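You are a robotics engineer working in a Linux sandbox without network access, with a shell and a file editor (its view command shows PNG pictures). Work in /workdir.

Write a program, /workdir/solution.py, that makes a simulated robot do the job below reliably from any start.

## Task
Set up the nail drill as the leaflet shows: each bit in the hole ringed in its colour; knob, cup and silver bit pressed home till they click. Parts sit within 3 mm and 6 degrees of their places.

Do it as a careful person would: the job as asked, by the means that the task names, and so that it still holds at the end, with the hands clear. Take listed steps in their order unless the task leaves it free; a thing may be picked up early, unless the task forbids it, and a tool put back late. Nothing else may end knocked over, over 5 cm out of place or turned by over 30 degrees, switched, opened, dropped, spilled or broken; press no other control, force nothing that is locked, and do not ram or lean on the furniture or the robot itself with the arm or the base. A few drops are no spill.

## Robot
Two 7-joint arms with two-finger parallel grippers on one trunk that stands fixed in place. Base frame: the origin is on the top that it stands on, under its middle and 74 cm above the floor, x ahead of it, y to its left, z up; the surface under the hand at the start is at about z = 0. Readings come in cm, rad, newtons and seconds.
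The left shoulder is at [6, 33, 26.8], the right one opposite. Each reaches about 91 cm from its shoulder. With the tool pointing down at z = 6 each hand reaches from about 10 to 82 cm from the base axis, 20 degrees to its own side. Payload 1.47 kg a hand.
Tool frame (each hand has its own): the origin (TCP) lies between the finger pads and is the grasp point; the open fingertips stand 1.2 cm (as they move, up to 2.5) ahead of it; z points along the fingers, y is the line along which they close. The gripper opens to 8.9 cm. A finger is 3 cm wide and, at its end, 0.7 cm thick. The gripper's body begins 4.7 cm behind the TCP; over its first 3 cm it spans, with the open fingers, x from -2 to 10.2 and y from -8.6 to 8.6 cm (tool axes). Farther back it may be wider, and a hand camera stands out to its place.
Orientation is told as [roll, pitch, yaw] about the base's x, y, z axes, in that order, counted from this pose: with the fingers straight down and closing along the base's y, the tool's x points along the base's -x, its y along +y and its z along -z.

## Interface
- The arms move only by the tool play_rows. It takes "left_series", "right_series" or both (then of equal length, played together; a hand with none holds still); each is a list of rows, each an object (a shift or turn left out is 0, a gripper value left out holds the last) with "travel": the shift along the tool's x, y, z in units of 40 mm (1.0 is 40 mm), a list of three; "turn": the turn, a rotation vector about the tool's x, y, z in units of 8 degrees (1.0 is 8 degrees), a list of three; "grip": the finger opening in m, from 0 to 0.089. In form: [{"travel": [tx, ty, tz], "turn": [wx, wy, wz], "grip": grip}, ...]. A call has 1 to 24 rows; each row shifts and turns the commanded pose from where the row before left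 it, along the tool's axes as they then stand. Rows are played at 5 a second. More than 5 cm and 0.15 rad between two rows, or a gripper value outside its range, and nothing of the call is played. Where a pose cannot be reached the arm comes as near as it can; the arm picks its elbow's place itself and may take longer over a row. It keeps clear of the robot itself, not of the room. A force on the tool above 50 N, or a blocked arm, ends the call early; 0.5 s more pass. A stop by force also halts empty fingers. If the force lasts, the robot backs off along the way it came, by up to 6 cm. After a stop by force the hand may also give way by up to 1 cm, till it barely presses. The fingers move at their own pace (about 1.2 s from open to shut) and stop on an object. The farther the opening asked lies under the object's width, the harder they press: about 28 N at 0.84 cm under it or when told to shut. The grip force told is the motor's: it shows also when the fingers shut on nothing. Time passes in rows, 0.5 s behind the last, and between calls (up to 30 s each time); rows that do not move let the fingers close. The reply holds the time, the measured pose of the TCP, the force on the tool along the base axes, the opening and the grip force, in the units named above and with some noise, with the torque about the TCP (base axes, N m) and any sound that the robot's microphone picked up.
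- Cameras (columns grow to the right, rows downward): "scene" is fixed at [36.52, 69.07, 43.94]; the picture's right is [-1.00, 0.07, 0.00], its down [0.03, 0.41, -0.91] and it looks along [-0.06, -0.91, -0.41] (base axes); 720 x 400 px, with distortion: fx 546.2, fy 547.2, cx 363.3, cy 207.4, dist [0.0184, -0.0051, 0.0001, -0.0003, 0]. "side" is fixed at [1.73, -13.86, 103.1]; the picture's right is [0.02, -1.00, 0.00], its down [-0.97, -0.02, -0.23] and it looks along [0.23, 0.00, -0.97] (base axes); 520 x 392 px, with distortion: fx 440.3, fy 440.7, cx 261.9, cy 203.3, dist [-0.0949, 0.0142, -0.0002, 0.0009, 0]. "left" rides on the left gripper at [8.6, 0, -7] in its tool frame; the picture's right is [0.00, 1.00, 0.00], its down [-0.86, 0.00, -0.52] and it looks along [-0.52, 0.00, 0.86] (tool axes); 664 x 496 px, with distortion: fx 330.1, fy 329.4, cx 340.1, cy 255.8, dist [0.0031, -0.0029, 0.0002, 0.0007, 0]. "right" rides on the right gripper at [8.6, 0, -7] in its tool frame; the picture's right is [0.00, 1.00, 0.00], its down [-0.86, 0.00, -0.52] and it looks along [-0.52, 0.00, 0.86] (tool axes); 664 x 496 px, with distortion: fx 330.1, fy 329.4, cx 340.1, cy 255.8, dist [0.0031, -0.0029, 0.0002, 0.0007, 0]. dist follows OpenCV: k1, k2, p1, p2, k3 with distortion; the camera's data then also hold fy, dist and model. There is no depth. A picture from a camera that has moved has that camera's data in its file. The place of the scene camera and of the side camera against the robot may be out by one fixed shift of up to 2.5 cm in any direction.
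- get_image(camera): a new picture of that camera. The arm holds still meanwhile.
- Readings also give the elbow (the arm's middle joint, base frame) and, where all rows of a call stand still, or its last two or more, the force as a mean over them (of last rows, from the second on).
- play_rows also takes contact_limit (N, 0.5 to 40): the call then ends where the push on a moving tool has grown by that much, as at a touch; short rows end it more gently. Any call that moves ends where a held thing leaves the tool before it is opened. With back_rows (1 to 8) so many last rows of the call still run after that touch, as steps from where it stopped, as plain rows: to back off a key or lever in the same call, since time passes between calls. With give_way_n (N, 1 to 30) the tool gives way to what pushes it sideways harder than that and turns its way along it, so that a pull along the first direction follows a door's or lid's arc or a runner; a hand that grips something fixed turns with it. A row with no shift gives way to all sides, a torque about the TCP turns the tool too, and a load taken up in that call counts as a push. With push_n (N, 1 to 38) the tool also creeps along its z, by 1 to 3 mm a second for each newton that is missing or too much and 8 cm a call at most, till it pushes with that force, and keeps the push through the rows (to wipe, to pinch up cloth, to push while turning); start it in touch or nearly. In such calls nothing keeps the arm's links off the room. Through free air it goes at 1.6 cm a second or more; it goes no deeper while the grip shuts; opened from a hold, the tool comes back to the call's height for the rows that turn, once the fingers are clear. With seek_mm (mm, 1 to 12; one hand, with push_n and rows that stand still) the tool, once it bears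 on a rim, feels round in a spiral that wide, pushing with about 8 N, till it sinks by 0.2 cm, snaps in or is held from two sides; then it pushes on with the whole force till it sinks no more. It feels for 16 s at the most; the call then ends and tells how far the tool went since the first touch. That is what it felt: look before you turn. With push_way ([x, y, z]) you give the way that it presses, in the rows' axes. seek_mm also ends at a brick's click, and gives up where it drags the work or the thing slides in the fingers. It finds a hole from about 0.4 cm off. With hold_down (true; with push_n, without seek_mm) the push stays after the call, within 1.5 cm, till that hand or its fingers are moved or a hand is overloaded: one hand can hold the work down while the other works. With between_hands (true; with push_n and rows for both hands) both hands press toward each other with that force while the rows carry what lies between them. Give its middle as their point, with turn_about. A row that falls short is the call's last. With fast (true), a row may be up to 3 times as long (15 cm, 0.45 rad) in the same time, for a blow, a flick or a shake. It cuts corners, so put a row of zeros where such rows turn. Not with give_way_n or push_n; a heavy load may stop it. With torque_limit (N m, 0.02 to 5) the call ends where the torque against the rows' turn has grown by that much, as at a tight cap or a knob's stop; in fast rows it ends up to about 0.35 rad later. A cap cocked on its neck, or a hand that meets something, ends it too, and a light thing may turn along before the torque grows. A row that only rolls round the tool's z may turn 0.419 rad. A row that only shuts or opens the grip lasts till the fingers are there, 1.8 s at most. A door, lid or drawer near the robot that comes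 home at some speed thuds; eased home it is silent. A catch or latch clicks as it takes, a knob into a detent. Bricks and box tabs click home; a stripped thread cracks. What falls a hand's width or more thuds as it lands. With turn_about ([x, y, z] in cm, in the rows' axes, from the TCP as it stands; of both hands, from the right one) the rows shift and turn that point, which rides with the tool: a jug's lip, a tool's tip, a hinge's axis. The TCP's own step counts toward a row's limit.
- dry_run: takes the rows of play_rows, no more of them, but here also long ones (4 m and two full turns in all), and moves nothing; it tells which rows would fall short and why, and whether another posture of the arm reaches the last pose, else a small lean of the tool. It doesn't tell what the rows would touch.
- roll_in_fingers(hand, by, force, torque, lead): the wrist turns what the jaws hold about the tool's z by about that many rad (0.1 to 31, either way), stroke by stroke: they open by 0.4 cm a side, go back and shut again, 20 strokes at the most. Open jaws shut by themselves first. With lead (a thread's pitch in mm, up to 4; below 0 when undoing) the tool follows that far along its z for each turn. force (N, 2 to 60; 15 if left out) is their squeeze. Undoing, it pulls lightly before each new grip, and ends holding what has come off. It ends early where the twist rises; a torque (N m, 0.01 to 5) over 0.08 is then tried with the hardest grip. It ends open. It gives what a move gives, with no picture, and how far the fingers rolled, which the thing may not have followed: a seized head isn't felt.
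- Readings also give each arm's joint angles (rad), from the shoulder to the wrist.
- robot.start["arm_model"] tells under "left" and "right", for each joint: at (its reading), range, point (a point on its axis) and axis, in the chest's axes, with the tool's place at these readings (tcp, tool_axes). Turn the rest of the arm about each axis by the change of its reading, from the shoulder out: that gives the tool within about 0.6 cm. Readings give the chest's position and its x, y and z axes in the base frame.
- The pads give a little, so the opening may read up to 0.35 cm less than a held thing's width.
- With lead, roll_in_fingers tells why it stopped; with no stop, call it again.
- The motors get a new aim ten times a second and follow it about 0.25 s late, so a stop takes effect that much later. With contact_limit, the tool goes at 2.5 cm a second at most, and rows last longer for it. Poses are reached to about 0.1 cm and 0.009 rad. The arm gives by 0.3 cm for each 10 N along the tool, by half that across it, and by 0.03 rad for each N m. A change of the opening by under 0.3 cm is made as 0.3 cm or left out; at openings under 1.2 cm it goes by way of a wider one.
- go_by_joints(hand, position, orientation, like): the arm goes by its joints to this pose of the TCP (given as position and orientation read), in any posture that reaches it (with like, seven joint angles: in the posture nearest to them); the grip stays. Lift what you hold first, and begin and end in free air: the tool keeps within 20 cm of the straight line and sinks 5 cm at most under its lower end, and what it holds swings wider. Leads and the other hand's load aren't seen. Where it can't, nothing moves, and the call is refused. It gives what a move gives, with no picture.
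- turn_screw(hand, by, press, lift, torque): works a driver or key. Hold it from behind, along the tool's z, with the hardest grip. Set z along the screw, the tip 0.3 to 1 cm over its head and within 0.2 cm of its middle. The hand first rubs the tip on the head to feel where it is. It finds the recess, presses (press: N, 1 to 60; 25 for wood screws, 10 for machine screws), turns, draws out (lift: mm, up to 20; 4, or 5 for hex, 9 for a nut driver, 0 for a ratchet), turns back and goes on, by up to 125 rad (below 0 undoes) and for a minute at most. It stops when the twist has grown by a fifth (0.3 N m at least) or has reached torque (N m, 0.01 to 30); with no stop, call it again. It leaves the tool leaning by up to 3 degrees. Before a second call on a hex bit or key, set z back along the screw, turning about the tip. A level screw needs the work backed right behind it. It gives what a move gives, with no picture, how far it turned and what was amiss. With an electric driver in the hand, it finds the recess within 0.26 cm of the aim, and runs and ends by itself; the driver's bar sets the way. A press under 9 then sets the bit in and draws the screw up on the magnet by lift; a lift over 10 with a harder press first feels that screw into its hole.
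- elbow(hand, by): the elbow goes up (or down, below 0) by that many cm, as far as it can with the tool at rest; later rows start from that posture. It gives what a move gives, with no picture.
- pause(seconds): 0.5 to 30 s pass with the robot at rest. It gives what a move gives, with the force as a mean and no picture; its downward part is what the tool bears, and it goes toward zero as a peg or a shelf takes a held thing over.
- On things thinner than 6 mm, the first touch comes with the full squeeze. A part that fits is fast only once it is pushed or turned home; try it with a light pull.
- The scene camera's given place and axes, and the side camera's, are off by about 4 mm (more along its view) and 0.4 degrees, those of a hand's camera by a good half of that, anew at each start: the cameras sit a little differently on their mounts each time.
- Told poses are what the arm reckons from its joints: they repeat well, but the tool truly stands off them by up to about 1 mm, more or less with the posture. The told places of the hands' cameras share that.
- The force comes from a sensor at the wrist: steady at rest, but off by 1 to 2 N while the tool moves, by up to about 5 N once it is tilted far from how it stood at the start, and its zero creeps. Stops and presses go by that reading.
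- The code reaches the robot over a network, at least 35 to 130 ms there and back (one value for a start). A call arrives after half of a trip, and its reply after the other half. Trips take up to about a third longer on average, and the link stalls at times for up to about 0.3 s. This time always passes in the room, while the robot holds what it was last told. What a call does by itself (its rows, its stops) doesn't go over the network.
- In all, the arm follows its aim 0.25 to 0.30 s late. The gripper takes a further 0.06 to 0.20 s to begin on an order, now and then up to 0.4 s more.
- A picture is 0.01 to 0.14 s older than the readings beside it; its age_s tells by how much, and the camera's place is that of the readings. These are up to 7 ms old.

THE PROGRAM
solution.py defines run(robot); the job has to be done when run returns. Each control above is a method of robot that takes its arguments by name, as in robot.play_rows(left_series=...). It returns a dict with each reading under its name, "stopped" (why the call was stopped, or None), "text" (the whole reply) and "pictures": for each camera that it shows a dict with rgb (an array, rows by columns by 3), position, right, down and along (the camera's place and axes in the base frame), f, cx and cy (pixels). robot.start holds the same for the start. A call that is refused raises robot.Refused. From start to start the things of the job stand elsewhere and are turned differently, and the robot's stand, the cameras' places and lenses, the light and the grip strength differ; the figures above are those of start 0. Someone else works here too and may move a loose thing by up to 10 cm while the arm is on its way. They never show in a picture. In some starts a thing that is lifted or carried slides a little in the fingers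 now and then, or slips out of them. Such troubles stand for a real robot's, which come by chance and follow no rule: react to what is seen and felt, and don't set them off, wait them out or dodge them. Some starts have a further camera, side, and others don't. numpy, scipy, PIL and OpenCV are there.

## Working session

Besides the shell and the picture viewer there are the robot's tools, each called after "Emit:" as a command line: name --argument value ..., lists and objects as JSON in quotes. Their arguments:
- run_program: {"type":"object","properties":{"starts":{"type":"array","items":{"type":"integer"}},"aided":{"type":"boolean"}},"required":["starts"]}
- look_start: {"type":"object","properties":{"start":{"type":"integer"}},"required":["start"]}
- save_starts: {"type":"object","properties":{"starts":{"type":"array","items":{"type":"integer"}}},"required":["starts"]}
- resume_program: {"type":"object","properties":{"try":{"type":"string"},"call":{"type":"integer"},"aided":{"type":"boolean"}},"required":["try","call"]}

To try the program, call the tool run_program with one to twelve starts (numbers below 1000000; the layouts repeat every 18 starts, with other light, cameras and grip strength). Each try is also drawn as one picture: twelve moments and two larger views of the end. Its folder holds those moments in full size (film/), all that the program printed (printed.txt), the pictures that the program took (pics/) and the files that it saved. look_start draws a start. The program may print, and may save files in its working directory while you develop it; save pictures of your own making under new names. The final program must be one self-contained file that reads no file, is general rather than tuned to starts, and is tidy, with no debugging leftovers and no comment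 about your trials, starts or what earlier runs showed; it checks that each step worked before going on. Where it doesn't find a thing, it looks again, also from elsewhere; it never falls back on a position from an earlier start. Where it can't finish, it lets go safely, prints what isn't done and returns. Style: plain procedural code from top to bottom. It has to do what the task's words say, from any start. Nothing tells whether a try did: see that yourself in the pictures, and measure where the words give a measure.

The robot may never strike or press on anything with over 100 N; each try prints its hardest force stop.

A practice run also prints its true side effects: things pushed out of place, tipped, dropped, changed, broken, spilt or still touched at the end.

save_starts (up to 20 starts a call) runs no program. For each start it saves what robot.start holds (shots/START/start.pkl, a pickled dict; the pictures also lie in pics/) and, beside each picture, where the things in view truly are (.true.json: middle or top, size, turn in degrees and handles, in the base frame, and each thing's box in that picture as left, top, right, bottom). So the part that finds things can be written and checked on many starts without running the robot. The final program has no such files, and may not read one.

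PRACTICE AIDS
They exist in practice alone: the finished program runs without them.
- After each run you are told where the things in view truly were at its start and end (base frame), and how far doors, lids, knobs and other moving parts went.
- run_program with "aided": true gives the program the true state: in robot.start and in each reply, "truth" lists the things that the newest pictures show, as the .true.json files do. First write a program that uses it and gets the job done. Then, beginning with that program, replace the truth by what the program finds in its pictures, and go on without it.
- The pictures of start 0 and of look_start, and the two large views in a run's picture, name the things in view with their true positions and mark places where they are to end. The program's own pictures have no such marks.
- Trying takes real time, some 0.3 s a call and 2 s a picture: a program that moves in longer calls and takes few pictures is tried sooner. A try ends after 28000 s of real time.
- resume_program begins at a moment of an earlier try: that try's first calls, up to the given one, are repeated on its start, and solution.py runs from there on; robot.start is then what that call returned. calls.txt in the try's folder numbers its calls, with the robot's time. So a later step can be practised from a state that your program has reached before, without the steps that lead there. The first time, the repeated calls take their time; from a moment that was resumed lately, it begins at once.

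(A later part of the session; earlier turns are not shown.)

```bash
cd /workdir && cat dev/p4_cam.py dev/p5_fit.py dev/p6_find.py
```

```text
# ---------------------------------------------------------------- pictures

def told_camera(picture):
    axes = np.column_stack([picture["right"], picture["down"], picture["along"]])
    return frame(picture["position"], Rotation.from_matrix(axes).as_matrix())


def finger_mask(view, grow):
    """The pixels that the fingers of the camera's own hand cover."""
    mask = np.zeros(view["rgb"].shape[:2], np.uint8)
    shape = model("finger")
    knuckle = [(x, y, z) for x in (-1.5, 1.5) for y, z in ((-4.1, 0.3), (-4.1, 1.7), (-7, 0.2), (-7, 4.4), (-5.6, 3.2))]
    for pose in finger_poses(view["width"]):
        for points in [shape["edge"][shape["owner"] == i] for i in range(3)] + [knuckle]:
            pixels = project(view, apply(view["tool"] @ pose, points))
            cv2.fillConvexPoly(mask, cv2.convexHull(np.round(pixels * 8).astype(np.int32)), 1, shift=3)
    mask[440:] = 1
    return cv2.dilate(mask, np.ones((2 * grow + 1, 2 * grow + 1), np.uint8)) > 0


def prepare(view):
    """Adds a smoothed picture of even brightness, and the pixels that are free of the fingers."""
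    smooth = cv2.GaussianBlur(view["rgb"].astype(np.float32), (0, 0), 0.7)
    view["smooth"] = smooth * np.float32(150 / np.percentile(smooth[::4, ::4].max(2), 65))
    free = ~finger_mask(view, 3)
    free[:4], free[-4:], free[:, :4], free[:, -4:] = False, False, False, False
    view["free"] = free.astype(np.float32)
    return view


def look(hand):
    """A new picture of a hand's camera, with all that is needed to measure in it."""
    picture = W["robot"].get_image(camera=hand)["pictures"][hand]
    tool = told_camera(picture) @ inv(W["told mount"][hand])
    return prepare(dict(hand=hand, rgb=np.asarray(picture["rgb"]), tool=tool, camera=tool @ W["mount"][hand],
                        focal=np.array([picture["f"], picture.get("fy", picture["f"])]),
                        centre=np.array([picture["cx"], picture["cy"]]), dist=picture.get("dist", np.zeros(5)),
                        width=W["width"][hand], q=dict(W["q"])))


def project(view, points):
    """Pixels of points given in the base frame."""
    local = (points - view["camera"][:3, 3]) @ view["camera"][:3, :3]
    x, y = (np.clip(local[..., i] / np.maximum(local[..., 2], 0.01), -3, 3) for i in range(2))
    k1, k2, p1, p2 = view["dist"][:4]
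    r2 = np.minimum(x * x + y * y, 2.5)
    gain = 1 + k1 * r2 + k2 * r2 * r2 + 2 * p1 * y + 2 * p2 * x
    return np.stack([x * gain + p2 * r2, y * gain + p1 * r2], -1) * view["focal"] + view["centre"]


def on_level(view, pixels, height):
    """Where the rays of pixels meet a level plane."""
    flat = (pixels - view["centre"]) / view["focal"]
    rays = np.concatenate([flat, np.ones(flat.shape[:-1] + (1,))], -1) @ view["camera"][:3, :3].T
    eye = view["camera"][:3, 3]
    return eye + rays * ((height - eye[2]) / np.minimum(rays[..., 2], -0.05))[..., None]


def viewpoints(hand, eye, target, count=12):
    """Tool poses that put the camera at the eye, looking at the target, with the picture turned every way."""
    camera = axis_frame(eye, np.subtract(target, eye))
    return np.array([camera @ frame(turn=Z * 2 * np.pi * i / count) @ inv(W["mount"][hand]) for i in range(count)])


def stand_at(hand, tools, extra=0.0):
    """Brings the tool to the handiest of several poses in free air; tells whether one was in reach."""
    slabs = obstacles()
    cost = np.where(np.minimum(*hand_gaps(tools, W["width"][hand], slabs)) > 3, extra, np.inf)
    fits = np.argsort(cost)[:min(48, np.isfinite(cost).sum())]
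    if not len(fits):
        return False
    strain, q = postures(hand, tools[fits, None], slabs)
    strain += cost[fits]
    for best in np.argsort(strain)[:min(3, np.isfinite(strain).sum())]:
        try:
            travel(hand, q[best])
            return True
        except Trouble as trouble:
            W["last trouble"] = trouble
    return False


def begin(robot):
    W.update(robot=robot, tool={}, q={}, width={}, force={}, held={}, at={}, walls=[], dice=np.random.default_rng(0))
    W["table colour"] = {}
    read_arms(robot.start)
    note(robot.start)
    W["told mount"] = {hand: inv(W["tool"][hand]) @ told_camera(robot.start["pictures"][hand]) for hand in HANDS}
    W["mount"] = dict(W["told mount"])


# ---------------------------------------------------------------- measuring by edges

SIDES = np.array([X, Y, Z, (X + Y) / 2 ** 0.5, (X - Y) / 2 ** 0.5])


def blocked(points, eye, slabs, grow=0.0):
    """Which slabs stand between each point and the eye."""
    slabs = np.array(slabs, np.float32).reshape(-1, 16)
    planes = (SIDES @ slabs[:, :12].reshape(-1, 3, 4)).astype(np.float32)
    corner = (slabs[:, 12] + slabs[:, 13] - 2 * slabs[:, 15]) / 2 ** 0.5 + slabs[:, 15]
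    half = np.c_[slabs[:, 12:15], corner, corner] + np.float32(grow)
    points = np.asarray(points, np.float32)
    enter, leave = np.zeros((len(points), len(slabs)), np.float32), np.ones((len(points), len(slabs)), np.float32)
    for i in range(len(SIDES)):
        here = points @ planes[:, i, :3].T + planes[:, i, 3]
        rate = 1 / (planes[:, i, :3] @ eye.astype(np.float32) + planes[:, i, 3] - here + np.float32(1e-6))
        middle, span = -here * rate, half[:, i] * np.abs(rate)
        enter, leave = np.maximum(enter, middle - span), np.minimum(leave, middle + span)
    return enter < leave


def slabs_of(name, pose):
    return [slab(pose @ place, size, rounding) for place, size, rounding in model(name)["bulk"]]


def sample(image, pixels):
    """An image's values at pixels; zero outside it."""
    flat = pixels.reshape(-1, 2).astype(np.float32)
    grid = np.concatenate([flat, np.zeros((-len(flat) % 256 + 256, 2), np.float32)]).reshape(-1, 256, 2)
    values = cv2.remap(image, grid, None, cv2.INTER_LINEAR)
    return values.reshape(grid.size // 2, -1)[:len(flat)].reshape(pixels.shape[:-1] + image.shape[2:])


def contours(view, name, pose, others=()):
    """Points on the edges of a thing that a view shows, their steps along the edge and which of them are outline."""
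    shape = model(name)
    eye = apply(inv(pose), view["camera"][:3, 3])
    one, two = (np.sum((eye - shape["edge"]) * shape[side], 1) > 0 for side in ("one", "two"))
    shown = np.flatnonzero((one != two) | (one & shape["sharp"]))
    own = blocked(shape["edge"][shown], eye, slabs_of(name, np.eye(4)), -0.02)
    own[np.arange(len(shown)), shape["owner"][shown]] = False
    shown = shown[~own.any(1)]
    points = apply(pose, shape["edge"][shown])
    hidden = blocked(points + 0.25 * unit(view["camera"][:3, 3] - points), view["camera"][:3, 3], others).any(1)
    shown = shown[~hidden & (sample(view["free"], project(view, points)) > 0.99)]
    return shape["edge"][shown], shape["along"][shown], (one != two)[shown]


def edge_offsets(view, points, steps, span):
    """How far off its point the nearest clear edge runs, across the expected one; in pixels."""
    pixels = project(view, points)
    along = project(view, points + steps / 2) - project(view, points - steps / 2)
    length = np.linalg.norm(along, axis=1) + 1e-9
    along /= length[:, None]
    across = along[:, ::-1] * (1, -1)
    offsets = np.arange(-span - 1.5, span + 1.6, 0.5)
    line = pixels[:, None] + offsets[:, None] * across[:, None]
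    values = sum(sample(view["smooth"], line + k * np.clip(length / 3, 0.7, 3)[:, None, None] * along[:, None])
                 for k in (-1, 0, 1)) / 3
    slope = np.linalg.norm(values[:, 2:] - values[:, :-2], axis=2)
    offsets = offsets[1:-1]
    peak = (slope[:, 1:-1] >= slope[:, 2:]) & (slope[:, 1:-1] > slope[:, :-2])
    liking = peak * np.minimum(slope[:, 1:-1], 9) ** 0.7 * np.exp(-0.5 * (offsets[1:-1] / (0.8 * span)) ** 2)
    best, row = liking.argmax(1) + 1, np.arange(len(points))
    before, top, after = slope[row, best - 1], slope[row, best], slope[row, best + 1]
    offset = offsets[best] + 0.25 * np.clip((before - after) / np.minimum(before - 2 * top + after, -1e-6), -1, 1)
    clear = np.clip((top - 1.0) / 4, 0, 1) * peak.any(1)
    return pixels, across, offset, clear, np.minimum(length, 8)


def align(sights, slack, axes, others=(), spans=(5, 3, 2, 2)):
    """The one motion that lays the edges of things on those in the pictures.

    Each sight is a view, a name and a pose; slack tells how far they may shift along and turn about the axes.
    Also gives the share of the edges that the pictures bear out, and their length in pixels.
    """
    slack, change, motion = np.array(slack, float), np.zeros(6), np.eye(4)
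    nudges = [axes @ frame(*np.split(1e-3 * one, 2)) @ inv(axes) for one in np.eye(6)]
    for span in spans:
        rows, misses, weights, borne, total = [np.zeros((0, 6))], [], [], 0, 0
        for view, name, pose in sights:
            pose = motion @ pose
            local, steps, _ = contours(view, name, pose, others)
            if len(local):
                points = apply(pose, local)
                pixels, across, offset, clear, length = edge_offsets(view, points, steps @ pose[:3, :3].T, span)
                rows.append(np.column_stack([np.sum((project(view, apply(nudge, points)) - pixels) * across, 1) * 1e3
                                             for nudge in nudges]) * slack)
                misses += list(offset)
                weights += list(clear * length / 2)
                borne += np.sum(length * clear * (np.abs(offset) < 1.3))
                total += length.sum()
        rows, misses, step = np.vstack(rows), np.array(misses), np.zeros(6)
        for scale in (span / 2, span / 3, span / 4):
            weight = np.array(weights) / (1 + ((misses - rows @ step) / scale) ** 2)
            step = np.linalg.solve(rows.T @ (rows * weight[:, None]) + np.eye(6), rows.T @ (weight * misses) - change)
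        change += step
        motion = axes @ frame(*np.split(change * slack, 2)) @ inv(axes)
    return motion, borne / max(total, 1), total


def fit(views, name, pose, slack, axes=None, **options):
    """A thing's pose bettered by its edges; the slack counts about its middle and along the base's axes."""
    axes = frame(apply(pose, model(name)["middle"])) if axes is None else axes
    motion, borne, total = align([(view, name, pose) for view in views], slack, axes, **options)
    return motion @ pose, borne, total


# ---------------------------------------------------------------- finding by colour

# Each colour against the table's, as logarithms: brightness, red over green, blue over green; then their spreads.
COLOURS = {
    "white": (0.65, -0.43, 0.44, 0.22, 0.07, 0.08), "shade": (0.25, -0.33, 0.37, 0.35, 0.11, 0.11),
    "dark": (-0.65, -0.4, 0.48, 0.33, 0.17, 0.12), "hole": (-1.0, -0.35, 0.45, 0.5, 0.25, 0.25),
    "grey": (-0.1, -0.44, 0.5, 0.3, 0.08, 0.07), "clear": (0.15, -0.36, 0.46, 0.16, 0.08, 0.06),
    "steel": (0.2, -0.35, 0.4, 0.35, 0.11, 0.12), "rose": (0.2, -0.13, 0.41, 0.35, 0.08, 0.08),
    "wood": (0.22, -0.25, 0.13, 0.25, 0.05, 0.07), "brass": (0.0, -0.22, -0.42, 0.3, 0.08, 0.17),
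    "blue": (-0.1, -0.78, 1.0, 0.35, 0.2, 0.17), "green": (-0.3, -1.15, 0.02, 0.35, 0.25, 0.12),
    "red": (-0.25, 0.55, 0.37, 0.35, 0.17, 0.13), "purple": (-0.1, -0.05, 1.05, 0.35, 0.12, 0.2),
    "yellow": (0.2, -0.3, -0.6, 0.3, 0.08, 0.22), "pink": (0.15, 0.04, 0.57, 0.35, 0.11, 0.1),
    "orange": (-0.1, 0.15, -0.16, 0.33, 0.06, 0.08), "knurl": (-1.0, -0.15, 0.3, 0.35, 0.2, 0.2)}


def shades(view):
    """The picture as brightness and two tints, counted from the table's colour."""
    if "shades" not in view:
        logs = np.log(cv2.GaussianBlur(view["rgb"].astype(np.float32), (0, 0), 0.7) + 3)
        few = logs[::4, ::4].reshape(-1, 3)
        red, blue = few[:, 0] - few[:, 1], few[:, 1] - few[:, 2]
        table = few[(red > 0.25) & (red < 0.8) & (blue > 0.3) & (blue < 0.9) & (few[:, 0] > 3.8)]
        if len(table) > 0.04 * len(few):
            depth = table[:, 0] - table[:, 2]
            low, high = np.percentile(depth, (40, 90))
            W["table colour"][view["hand"]] = np.median(table[(depth >= low) & (depth <= high)], 0)
        logs -= W["table colour"].get(view["hand"], np.log(np.float32([126, 80, 46])))
        view["shades"] = np.dstack([logs.mean(2), logs[..., 0] - logs[..., 1], logs[..., 2] - logs[..., 1]])
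    return view["shades"]


def likeness(view, colour):
    """How much each pixel looks like a colour, from 0 to 1."""
    if colour not in view:
        bright, red, blue = np.moveaxis(shades(view), 2, 0)
        if colour == "table":
            sheen = np.clip((blue - red) / 0.62, 0, 1)
            off = ((red + 0.28 * sheen) / 0.04) ** 2 + ((blue - 0.34 * sheen) / 0.05) ** 2
            off += ((bright - 0.4 * sheen) / np.where(bright < 0, np.float32(0.45), np.float32(0.2))) ** 2
            view["off table"] = off + 5 * sheen ** 2
            view[colour] = 1 / (1 + (off / 16) ** 2)
        else:
            likeness(view, "table")
            mean, spread = np.split(np.float32(COLOURS[colour]), 2)
            off = sum(((plane - m) / s) ** 2 for plane, m, s in zip((bright, red, blue), mean, spread))
            view[colour] = 1 / (1 + (off / 8) ** 2) / (1 + np.exp(np.clip((off - view["off table"]) / 3, -20, 20)))
    return view[colour]


def cover(view, slabs, balls=None, grow=0.0):
    """The pixels in which slabs or balls show."""
    height, width = view["free"].shape
    pixels = np.dstack(np.meshgrid(np.arange(1.5, width, 4), np.arange(1.5, height, 4))).reshape(-1, 2)
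    eye, points = view["camera"][:3, 3], on_level(view, pixels, -0.5)
    hit = blocked(points, eye, slabs, grow).any(1)
    if balls is not None:
        towards = unit(points - eye) @ (balls[0] - eye).T
        hit |= ((towards > 0) & (np.sum((balls[0] - eye) ** 2, 1) - towards ** 2 < balls[1] ** 2)).any(1)
    return cv2.resize(hit.reshape(height // 4, -1).astype(np.float32), (width, height)) > 0.25


def open_pixels(view, skip=()):
    """The pixels in which neither the robot nor a known thing shows."""
    if "robot" not in view:
        own, other = view["hand"], other_hand(view["hand"])
        centres, radii = robot_balls(other, view["q"][other])
        centres = np.vstack([centres[0], arm_balls(own, link_poses(own, view["q"][own]))[0, :17]])
        view["robot"] = cover(view, TRUNK, (centres, np.r_[radii, ARM_BALLS[:17, 4]] + 0.5), 0.2)
        view["covers"] = {}
    taken = view["robot"] | (view["free"] < 1)
    for name, pose in W["at"].items():
        if name not in skip:
            if view["covers"].get(name, (None,))[0] is not pose:
                view["covers"][name] = pose, cover(view, slabs_of(name, pose), grow=0.05)
            taken = taken | view["covers"][name][1]
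    return (~taken).astype(np.float32)


def probes(name):
    """A few points of a thing's faces and edges, spread evenly over each colour."""
    shape = model(name)
    if "probes" not in shape:
        dice, faces = np.random.default_rng(0), []
        colours = [colour for colour in sorted(set(shape["colour"])) if colour in COLOURS]
        share = np.array([shape["area"][shape["colour"] == colour].sum() for colour in colours]) ** 0.6
        for colour, count in zip(colours, (150 * share / share.sum() + 1).astype(int)):
            running = np.cumsum(shape["area"] * (shape["colour"] == colour))
            faces += list(np.searchsorted(running, (np.arange(count) + dice.random(count)) / count * running[-1]))
        bend = np.linalg.norm(shape["one"] - shape["two"], axis=1)
        running = np.cumsum(np.linalg.norm(shape["along"], axis=1) * bend * shape["outer"])
        edges = np.searchsorted(running, (np.arange(110) + dice.random(110)) / 110 * running[-1])
        shape["probes"] = np.array(faces), edges
    return shape["probes"]


def agreement(view, name, poses, usable):
    """How well a thing at each pose explains the colours in and around it, and how much of it is in sight."""
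    shape, (faces, edges) = model(name), probes(name)
    eye = apply(inv(poses), view["camera"][None, :3, 3])
    facing = np.clip(np.sum(unit(eye - shape["centre"][faces]) * shape["normal"][faces], 2), 0, 0.8) ** 1.5
    pixels = project(view, apply(poses, shape["centre"][faces]))
    weight, inside = facing * sample(usable, pixels), np.zeros(facing.shape)
    for colour in set(shape["colour"][faces]):
        these = shape["colour"][faces] == colour
        inside[:, these] = sample(likeness(view, colour), pixels[:, these])
    sight = unit(eye - shape["edge"][edges])
    one, two = (np.sum(sight * shape[side][edges], 2, keepdims=True) for side in ("one", "two"))
    outward = shape["one"][edges] * np.abs(two) + shape["two"][edges] * np.abs(one) + 1e-6
    outward = unit(outward - sight * np.sum(outward * sight, 2, keepdims=True))
    gap = 0.04 * shape["reach"] ** 0.5 + 2.5 * np.linalg.norm(eye, axis=2, keepdims=True) / view["focal"][0]
    pixels = project(view, apply(poses, shape["edge"][edges] + gap * outward))
    rim = ((one * two)[..., 0] < 0.02) * sample(usable, pixels)
    outside = 0.6 * (1 - sample(likeness(view, KEYS[kind(name)]), pixels)) + 0.4 * sample(likeness(view, "table"), pixels)
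    inside = np.sum(weight * inside, 1) / (weight.sum(1) + 0.05 * facing.sum(1))
    outside = (np.sum(rim * outside, 1) + 1) / (rim.sum(1) + 2)
    return inside * outside ** 1.5, weight.sum(1) / facing.sum(1)


def resting_poses(name):
    """The ways in which a thing can lie on a level top."""
    shape, poses = model(name), []
    for tilt, lift in RESTS[kind(name)]:
        pose = frame(turn=X * np.radians(tilt))
        middle, lowest = apply(pose, shape["middle"]), apply(pose, shape["edge"])[:, 2].min()
        poses.append(shifted(pose, (-middle[0], -middle[1], lift - lowest)))
    return poses


def spin(poses, centres, angles):
    """Poses turned about upright axes through the centres."""
    turn = np.tile(np.eye(4), (len(angles), 1, 1))
    turn[:, :3, :3] = rot(angles[:, None] * Z)
    return shifted(turn @ shifted(poses, -centres), centres)


def best_pose_at(view, name, rest, seed, usable):
    """A random search for the pose that best explains the picture around a pixel of the thing's key colour."""
    shape, dice = model(name), W["dice"]
    faces = probes(name)[0]
    keyed = apply(rest, shape["centre"][faces[shape["colour"][faces] == KEYS[kind(name)]]])
    count = int(np.clip(60 * shape["reach"], 100, 700))
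    anchors = keyed[dice.integers(len(keyed), size=count)]
    places = on_level(view, np.tile(seed, (count, 1)), anchors[:, 2])
    poses = shifted(spin(np.tile(rest, (count, 1, 1)), anchors, dice.uniform(0, 2 * np.pi, count)), places - anchors)
    shift, turn = 0.25 * shape["reach"] ** 0.7, 0.25
    for _ in range(6):
        score, seen = agreement(view, name, poses, usable)
        best = np.argsort(-score * np.minimum(seen + 0.4, 1))[:12]
        poses = poses[np.r_[best, best[dice.integers(1 + dice.integers(12, size=120))]]]
        noise = dice.normal(0, 1, (len(poses), 3)) * (np.arange(len(poses)) >= 12)[:, None]
        poses = shifted(spin(poses, apply(poses, [shape["middle"]])[:, 0], noise[:, 2] * turn), noise * (shift, shift, 0))
        shift, turn = 0.62 * shift, 0.62 * turn
    return poses[0], score[best[0]]


def scale_at(view, point):
    """Pixels to the centimetre at a point."""
    return view["focal"][0] / max(3.0, (point - view["camera"][:3, 3]) @ view["camera"][:3, 2])


def judge(views, name, pose, skip):
    """How well a pose agrees with all the pictures that show it, and how well they show it."""
    scores, weights = [], []
    for view in views:
        middle = apply(pose, model(name)["middle"])
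        if np.abs((project(view, middle) - view["centre"]) / view["centre"]).max() < 1.3:
            score, seen = agreement(view, name, pose[None], open_pixels(view, skip))
            scores.append(score[0])
            weights.append(seen[0] ** 3 * scale_at(view, middle) ** 2 / 60)
    return np.dot(scores, weights) / (sum(weights) + 0.03), sum(weights)


def search(views, name, near=None, radius=np.inf, rests=None, level=0.0):
    """The best pose of a thing that rests on the table, looked for in the last view and judged in all; or None."""
    view, shape, skip = views[-1], model(name), (name,) + BENEATH.get(kind(name), ())
    usable = open_pixels(view, skip)
    strength = likeness(view, KEYS[kind(name)]) * usable
    ground = on_level(view, np.dstack(np.meshgrid(*[np.arange(0.0, n, 2) for n in usable.shape[::-1]])), level + 1)
    size = np.ptp(shape["centre"][shape["colour"] == KEYS[kind(name)]], axis=0).min().clip(0.8, 6)
    scale = scale_at(view, ground[len(ground) // 2, ground.shape[1] // 2] if near is None else near)
    strength = cv2.GaussianBlur(strength[::2, ::2], (0, 0), 0.1 * size * scale) * on_table(ground)
    if near is not None:
        strength *= np.linalg.norm(ground[..., :2] - near[:2], axis=2) < radius + shape["reach"]
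    found, others = [], obstacles(skip)
    for _ in range(5):
        row, column = np.unravel_index(strength.argmax(), strength.shape)
        if strength[row, column] < 0.3:
            break
        strength *= np.linalg.norm(ground - ground[row, column], axis=2) > 0.5 + 0.7 * shape["reach"]
        for rest in resting_poses(name)[:rests]:
            pose, score = best_pose_at(view, name, shifted(rest, Z * level), 2.0 * np.array([column, row]), usable)
            if score > 0.25:
                pose, borne, _ = fit([view], name, pose, ON_TOP, others=others, spans=(4, 3, 2))
                score, shown = judge(views, name, pose, skip)
                found.append((score * (0.4 + 0.6 * borne), shown, pose))
    W["found"] = found
    found = [one for one in found if one[0] > 0.33 and one[1] > 0.15]
    return max(found, key=lambda one: one[0] * min(1, one[1] + 0.5)) if found else None


def on_table(points):
    """Whether points lie within the arms' reach and on this side of the wall."""
    near = np.linalg.norm(np.abs(points[..., :2]) - (6, 33), axis=-1) < 100
    return near & (gaps(points, W["walls"]) > 0) if W["walls"] else near
```

```bash
cd /workdir && cat dev/log.py dev/env.py dev/vw.py dev/t6.py dev/e5.py
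```

```text
# ================================================================ development only
import pickle as _pickle, time as _time, traceback as _tb
_LOG = open("log.txt", "a", buffering=1)
_T0 = _time.time()
_N = [0]
np.set_printoptions(precision=2, suppress=True, linewidth=200)


def log(*a):
    print(f"[{_N[0]:4d} {W.get('clock', 0):6.1f} {_time.time() - _T0:5.0f} cpu{_time.process_time():4.0f}]", *a, file=_LOG)


def pp(p):
    return f"{p[:3, 3].round(2)} z{p[:3, 2].round(3)} yaw{np.degrees(yaw_of(p)):.1f}"


class _Spy:
    def __init__(self, robot):
        self.r, self.start, self.Refused = robot, robot.start, robot.Refused

    def __getattr__(self, name):
        def call(**k):
            _N[0] += 1
            try:
                r = getattr(self.r, name)(**k)
            except self.Refused as e:
                _N[0] -= 1
                log("   REFUSED", name, str(e)[:300], k if name == "go_by_joints" else "")
                raise
            W["clock"] = r.get("clock", W.get("clock", 0))
            if "truth" in r:
                W["truth"] = r["truth"]
            if name in ("play_rows", "go_by_joints"):
                h = k.get("hand") or ("left" if "left_series" in k else "right")
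                o = {a: b for a, b in k.items() if a not in ("hand", "left_series", "right_series", "position", "orientation", "like")}
                n = len(k.get(h + "_series", []))
                extra = [l for l in r["text"].split("\n") if any(w in l.lower() for w in ("sound", "click", "thud", "short", "left the", "slid", "heard", "seek", "touch"))]
                dq = f" dq{np.abs(np.subtract(k['like'], r[h + '_joint angles'])).max():.2f} q{np.round(r[h + '_joint angles'], 1)}" if "like" in k else ""
                log("   ", name[:4], h[0], n, o or "", r[h + "_position"], "F", r[h + "_contact_force"], "w", r[h + "_width"], "g", r[h + "_gripper_force"], dq,
                    "STOP " + str(r["stopped"])[:90] if r["stopped"] else "", [e[:200] for e in extra] or "")
            elif name == "dry_run":
                log("    dry", r["text"][:200])
            return r
        return call


_look = look


def look(hand):
    v = _look(hand)
    v["id"] = _N[0]
    d = {k: x for k, x in v.items() if k in ("hand", "rgb", "tool", "camera", "focal", "centre", "dist", "width", "q", "id")}
    d["at"], d["held"], d["mount"], d["truth"] = dict(W["at"]), dict(W["held"]), dict(W["mount"]), W.get("truth")
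    d["rgb"] = cv2.imencode(".png", d["rgb"])[1]
    _pickle.dump(d, open(f"v{_N[0]:04d}.pkl", "wb"))
    log("    look", hand, pp(v["tool"]))
    return v


_begin = begin


def begin(robot):
    _begin(_Spy(robot))
import sys,os,pickle,glob,time,json
sys.path.insert(0,'/workdir/dev')
for _f in sorted(glob.glob('/workdir/dev/p[0-9]_*.py')): exec(compile(open(_f).read(),_f,'exec'))
from vw import *
np.set_printoptions(precision=3,suppress=True,linewidth=180)
class _R: pass
def setup(layout=0):
    r=_R(); r.start=pickle.load(open(f'/workdir/shots/{layout%18}/start.pkl','rb')); begin(r)
setup(0)
def oldview(f,hand,width=8.87):
    p=pickle.load(open(f,'rb')); cam=told_camera(p)
    return prepare(dict(hand=hand,rgb=p['rgb'],tool=cam@inv(W['told mount'][hand]),camera=cam,focal=np.array([p['f'],p['fy']]),centre=np.array([p['cx'],p['cy']]),dist=p['dist'],width=width,id=os.path.basename(f)[:-4]))
def lv(d,i): return prepare(loadv(f'{d}/v{i:04d}.pkl'))
def overlay(v,items,centre=None,h=None,size=440,others=(),gam=0.7,found=False):
    """items: list of (name, pose)"""
    P=[(n,p,contours(v,n,p,others)) for n,p in items]
    if centre is None:
        n,p=items[0]; u=project(v,apply(p,model(n)['skin'])); centre=(u.min(0)+u.max(0))/2
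        if h is None: h=max(14,(u.max(0)-u.min(0)).max()*0.62)
    s=size/(2*h)
    M=np.array([[s,0,size/2-s*centre[0]],[0,s,size/2-s*centre[1]]])
    im=cv2.warpAffine(show(v,gam),M,(size,size),flags=cv2.INTER_CUBIC)
    for n,p,(loc,st,ol) in P:
        if not len(loc): continue
        a=project(v,apply(p,loc-st*0.22))@M[:,:2].T+M[:,2]; b=project(v,apply(p,loc+st*0.22))@M[:,:2].T+M[:,2]
        for x,y in zip(a,b): cv2.line(im,tuple(int(t*16) for t in x),tuple(int(t*16) for t in y),(0,255,0),1,cv2.LINE_AA,4)
    return im
def pp(p): return f"{p[:3,3].round(2)} z{p[:3,2].round(3)} yaw{np.degrees(yaw_of(p)):.1f}"
TN={'bit block':'block','green bullet bit':'green bit','yellow barrel bit':'yellow bit','blue ball bit':'blue bit','red drum bit':'red bit','wire brush':'brush','orange sanding sleeve':'orange sleeve','purple sanding sleeve':'purple sleeve','clear hood':'hood','drill handpiece':'handpiece','speed knob':'knob','charging cup':'cup','bit strip':'rack','pink cone bit':'pink bit','white flame bit':'white bit','handpiece rest':'rest','silver carbide bit':'silver bit','nail drill leaflet':'leaflet'}
def true_pose(x):
    n=TN[x['name']]; R=rot(Z*np.radians(x['yaw']))@rot(X*np.radians(x['tilt'] if x['tilt']>10 else 0))
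    if n=='leaflet': return n,frame(x['centre'],R)@frame((0,-x['size'][1]/2,-x['size'][2]/2))
    p=frame(x['centre'],R)@frame((0,0,-x['size'][2]/2))
    if x['tilt']==0 and x['foot_top_z'][0]==0: p[2,3]=0
    return n,p
def truth_of(V):
    T={}
    for v in V:
        for x in v.get('truth') or []:
            if x['name'] not in TN: print('unknown',x);continue
            n,p=true_pose(x)
            if 'sleeve' in n:
                k=[m for m in T if m.startswith(n) and np.linalg.norm(T[m][:3,3]-p[:3,3])<1]
                n=k[0] if k else n+' '+str(1+sum(m.startswith(n) for m in T))
            T.setdefault(n,p)
    return T
import pickle,glob,sys,cv2,numpy as np
def loadv(f):
    v=pickle.load(open(f,'rb')); v['rgb']=cv2.imdecode(v['rgb'],1); v['file']=f; return v
def views(d): return [loadv(f) for f in sorted(glob.glob(d+'/v*.pkl'))]
def show(v,gam=0.8): return np.clip(255*(v['rgb'][:,:,::-1]/255.)**gam,0,255).astype(np.uint8).copy()
def sheet(ims,c,out='v/a.png',s=1.0,names=None):
    ims=[cv2.resize(i,None,fx=s,fy=s,interpolation=cv2.INTER_CUBIC if s>1 else cv2.INTER_AREA) if s!=1 else i.copy() for i in ims]
    if names:
        for i,n in zip(ims,names): cv2.putText(i,str(n),(4,14),0,0.5,(0,255,255),1)
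    H=max(i.shape[0] for i in ims);Wd=max(i.shape[1] for i in ims)
    ims=[np.pad(i,((0,H-i.shape[0]+2),(0,Wd-i.shape[1]+2),(0,0))) for i in ims]
    while len(ims)%c: ims.append(ims[0]*0)
    cv2.imwrite(out,np.vstack([np.hstack(ims[i:i+c]) for i in range(0,len(ims),c)]))
if __name__=='__main__':
    d=sys.argv[1];c=int(sys.argv[2]);s=float(sys.argv[3]);ids=[int(x) for x in sys.argv[4:]]
    V=[loadv(f'{d}/v{i:04d}.pkl') for i in ids] if ids else views(d)
    sheet([show(v) for v in V],c,s=s,names=[v['id'] for v in V])
from env import *
def calib(V):
    for h in HANDS:
        vs=[v for v in V if v['hand']==h]; vs=[vs[0]]+vs[-2:]
        S=[]
        for v in vs:
            prepare(v);u=dict(v,tool=np.eye(4),camera=inv(v['tool'])@v['camera']);u['free']=np.ones_like(v['free']);u['free'][410:]=0
            S+=[(u,'finger',p) for p in finger_poses(v['width'])]
        m,b,t=align(S,(.25,.25,.3,.004,.004,.004),u['camera'],spans=(14,10,6,4,3,2))
        for v in V:
            if v['hand']==h: v['camera']=v['tool']@inv(m)@u['camera']
ORDER=['base','leaflet','rack','block','handpiece','hood','cup','knob','purple sleeve 1','purple sleeve 2','orange sleeve 1','orange sleeve 2','red bit','blue bit']
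if __name__=='__main__':
  ims=[];names=[]
  for d in sorted(glob.glob('runs/00[78]*'))[int(sys.argv[1]):int(sys.argv[2])]:
    setup(int(d.split('start')[1]))
    V=views(d);T=truth_of(V);calib(V);V=[prepare(v) for v in V if v['width']>8]
    t=time.time();best={}
    for i in range(len(V)):
        for n in ORDER:
            if n in W['at']: continue
            r=search(V[:i+1],n,rests=1)
            if r: W['at'][n]=r[2];best[n]=(r[0],i)
            elif n=='base': break
    out=[]
    for n in ORDER:
        if n not in W['at']: out.append(n+' MISSING');continue
        p=W['at'][n];c=[q for m,q in T.items() if kind(m)==kind(n)]
        e=min([np.linalg.norm(apply(p,model(n)['middle'])-apply(q,model(n)['middle'])) for q in c]) if c else -1
        out.append(f"{n[:4]} {best[n][0]:.2f}"+(f" ERR{e:.1f}" if e>0.6 else ''))
        if e>0.6 or (e<0 and len(ims)<12): ims.append(overlay(V[best[n][1]],[(n,p)],size=300));names.append(d[-2:]+n)
    print(d[-2:],f'{time.time()-t:.0f}s',', '.join(out))
  if ims: sheet(ims[:24],6,names=names)


def run(robot):
    begin(robot)
    try:
        for hand, s in (("left", 1), ("right", -1)):
            move(hand, (shifted(W["tool"][hand], Z * (40 - W["tool"][hand][2, 3])), 4))
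        W["walls"] = [slab(frame((40, 0, 0)), (40, 200, 27)), slab(frame((85, 0, 0)), (40, 300, 200))]
        if abs(robot.start["right_position"][0] - 43.16) < 0.3:
            W["walls"] = [slab(frame((40, 0, 0)), (40, 200, 27)), slab(frame((0, 69, 0)), (300, 40, 200))]
        order = sorted(HANDS, key=lambda h: abs(W["tool"][h][1, 3]) if (W["tool"][h][1, 3] > 0) == (h == "left") else -1)
        for hand in order:
            s = 1 if hand == "left" else -1
            log(hand, stand_at(hand, viewpoints(hand, (33, 20 * s, 48), (33, 16 * s, 0))))
            look(hand)
        for hand, s in (("left", 1), ("right", -1)):
            for eye, tgt in (((22, 12, 42), (16, 4, 0)), ((42, 14, 44), (55, 10, 0)), ((40, 36, 42), (48, 48, 0)), ((28, 44, 42), (20, 56, 0))):
                ok = stand_at(hand, viewpoints(hand, np.multiply(eye, (1, s, 1)), np.multiply(tgt, (1, s, 1))))
                log(hand, eye, ok, W.get("last trouble"))
                if ok:
                    look(hand)
            for w in (5, 2):
                set_width(hand, w)
                look(hand)
            set_width(hand, OPEN)
    except Exception:
        log(_tb.format_exc())
```

View /workdir/start0/pics/000_scene.png

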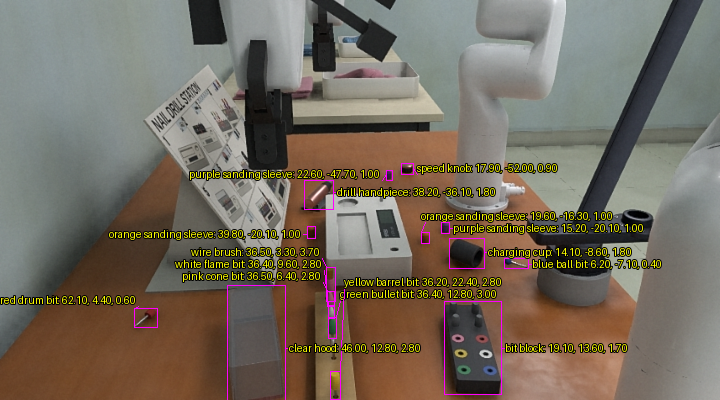

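```bash
cd /workdir && ls runs/004_start0 runs/005_start0 runs/007_start0 && python dev/vw.py runs/007_start0 3 0.8 && cat runs/007_start0/printed.txt | head -30; ls shots/0 shots/0/pics; cat shots/0/pics/*side*.true.json | head -c 5000
```

```text
runs/004_start0:
base_a.pkl
base_a.png
base_b.pkl
base_b.png
base_c.pkl
base_c.png
base_d.pkl
base_d.png
base_top.pkl
base_top.png
block_a.pkl
block_a.png
block_b.pkl
block_b.png
block_top.pkl
block_top.png
calls.txt
cup_a.pkl
cup_a.png
cup_b.pkl
cup_b.png
film
film.png
hood_a.pkl
hood_a.png
hood_b.pkl
hood_b.png
hp_a.pkl
hp_a.png
hp_b.pkl
hp_b.png
hp_c.pkl
hp_c.png
hp_top.pkl
hp_top.png
knob_a.pkl
knob_a.png
pics
printed.txt
rack_a.pkl
rack_a.png
rack_b.pkl
rack_b.png
rack_top.pkl
rack_top.png
red_a.pkl
red_a.png
sleeve_a.pkl
sleeve_a.png
solution.py

runs/005_start0:
base_b.pkl
base_b.png
calls.txt
film
film.png
fing_l0.0.pkl
fing_l0.0.png
fing_l0.012.pkl
fing_l0.012.png
fing_l0.02.pkl
fing_l0.02.png
fing_l0.036.pkl
fing_l0.036.png
fing_l0.06.pkl
fing_l0.06.png
fing_l0.089.pkl
fing_l0.089.png
fing_r0.0.pkl
fing_r0.0.png
fing_r0.012.pkl
fing_r0.012.png
fing_r0.02.pkl
fing_r0.02.png
fing_r0.036.pkl
fing_r0.036.png
fing_r0.06.pkl
fing_r0.06.png
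fing_r0.089.pkl
fing_r0.089.png
fing_side0.pkl
fing_side0.png
fing_side1.pkl
fing_side1.png
pics
printed.txt
sc.pkl
sc.png
sd.pkl
sd.png
solution.py

runs/007_start0:
calls.txt
film
film.png
log.txt
pics
printed.txt
solution.py
v0004.pkl
v0006.pkl
v0008.pkl
v0011.pkl
v0013.pkl
v0015.pkl
v0016.pkl
v0018.pkl
v0020.pkl
v0023.pkl
v0025.pkl
v0027.pkl
v0029.pkl
v0030.pkl
v0032.pkl
v0034.pkl
shots/0:
pics
start.pkl

shots/0/pics:
000_left.json
000_left.png
000_left.true.json
000_right.json
000_right.png
000_right.true.json
000_scene.json
000_scene.png
000_scene.true.json
000_side.json
000_side.png
000_side.true.json
{"time_s": 0.0, "things": [{"name": "bit block", "centre": [19.1, 13.6, 1.7], "size": [15.0, 5.0, 3.4], "yaw": -96.0, "tilt": 0, "foot_top_z": [0.0, 3.4], "box": [115, 211, 181, 241]}, {"name": "green bullet bit", "centre": [36.4, 12.8, 3.0], "size": [1.0, 1.0, 4.7], "yaw": 91.0, "tilt": 3, "foot_top_z": [0.6, 5.3]}, {"name": "yellow barrel bit", "centre": [36.2, 22.4, 2.8], "size": [1.0, 1.0, 4.4], "yaw": 91.0, "tilt": 3, "foot_top_z": [0.6, 5.0], "box": [113, 151, 119, 158]}, {"name": "pink cone bit", "centre": [36.5, 6.4, 2.8], "size": [0.9, 0.9, 4.3], "yaw": 91.0, "tilt": 3, "foot_top_z": [0.6, 4.9]}, {"name": "blue ball bit", "centre": [6.2, -7.1, 0.4], "size": [1.1, 1.1, 3.7], "yaw": 63.0, "tilt": 82, "foot_top_z": [-0.4, 1.2], "box": [228, 276, 237, 291]}, {"name": "white flame bit", "centre": [36.4, 9.6, 2.8], "size": [0.8, 0.8, 4.4], "yaw": 91.0, "tilt": 3, "foot_top_z": [0.6, 5.0]}, {"name": "red drum bit", "centre": [62.1, 4.4, 0.6], "size": [1.2, 1.2, 3.7], "yaw": -24.0, "tilt": 90, "foot_top_z": [0.0, 1.2], "box": [192, 64, 206, 71]}, {"name": "wire brush", "centre": [36.5, 3.3, 3.7], "size": [1.2, 1.2, 6.2], "yaw": 91.0, "tilt": 0, "foot_top_z": [0.6,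 6.8], "box": [189, 148, 197, 160]}, {"name": "orange sanding sleeve", "centre": [39.8, -20.1, 1.0], "size": [1.3, 1.3, 1.9], "yaw": 155.0, "tilt": 0, "foot_top_z": [0.0, 1.9], "box": [287, 145, 293, 152]}, {"name": "orange sanding sleeve", "centre": [19.6, -16.3, 1.0], "size": [1.3, 1.3, 1.9], "yaw": 48.0, "tilt": 0, "foot_top_z": [0.0, 1.9], "box": [271, 225, 276, 231]}, {"name": "purple sanding sleeve", "centre": [15.2, -20.1, 1.0], "size": [1.3, 1.3, 1.9], "yaw": 161.0, "tilt": 0, "foot_top_z": [0.0, 1.9], "box": [286, 243, 292, 249]}, {"name": "purple sanding sleeve", "centre": [22.6, -47.7, 1.0], "size": [1.3, 1.3, 1.9], "yaw": 38.0, "tilt": 0, "foot_top_z": [0.0, 1.9], "box": [399, 216, 406, 222]}, {"name": "clear hood", "centre": [46.0, 12.8, 2.8], "size": [15.7, 5.7, 5.5], "yaw": -81.0, "tilt": 0, "foot_top_z": [0.0, 5.5], "box": [124, 100, 193, 138]}, {"name": "drill handpiece", "centre": [38.2, -36.1, 1.8], "size": [2.4, 2.4, 12.0], "yaw": -21.0, "tilt": 90, "foot_top_z": [0.4, 3.2], "box": [331, 142, 377, 167]}, {"name": "speed knob", "centre": [17.9, -52.0, 0.9], "size": [2.8, 2.8, 1.7], "yaw": 120.0, "tilt": 0, "foot_top_z": [0.0, 1.7], "box": [414, 232, 428, 245]}, {"name": "charging cup", "centre": [14.1, -8.6, 1.8], "size": [3.6, 3.6, 4.4], "yaw": -48.0, "tilt": 90, "foot_top_z": [0.0, 3.6], "box": [228, 238, 252, 261]}]}
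```

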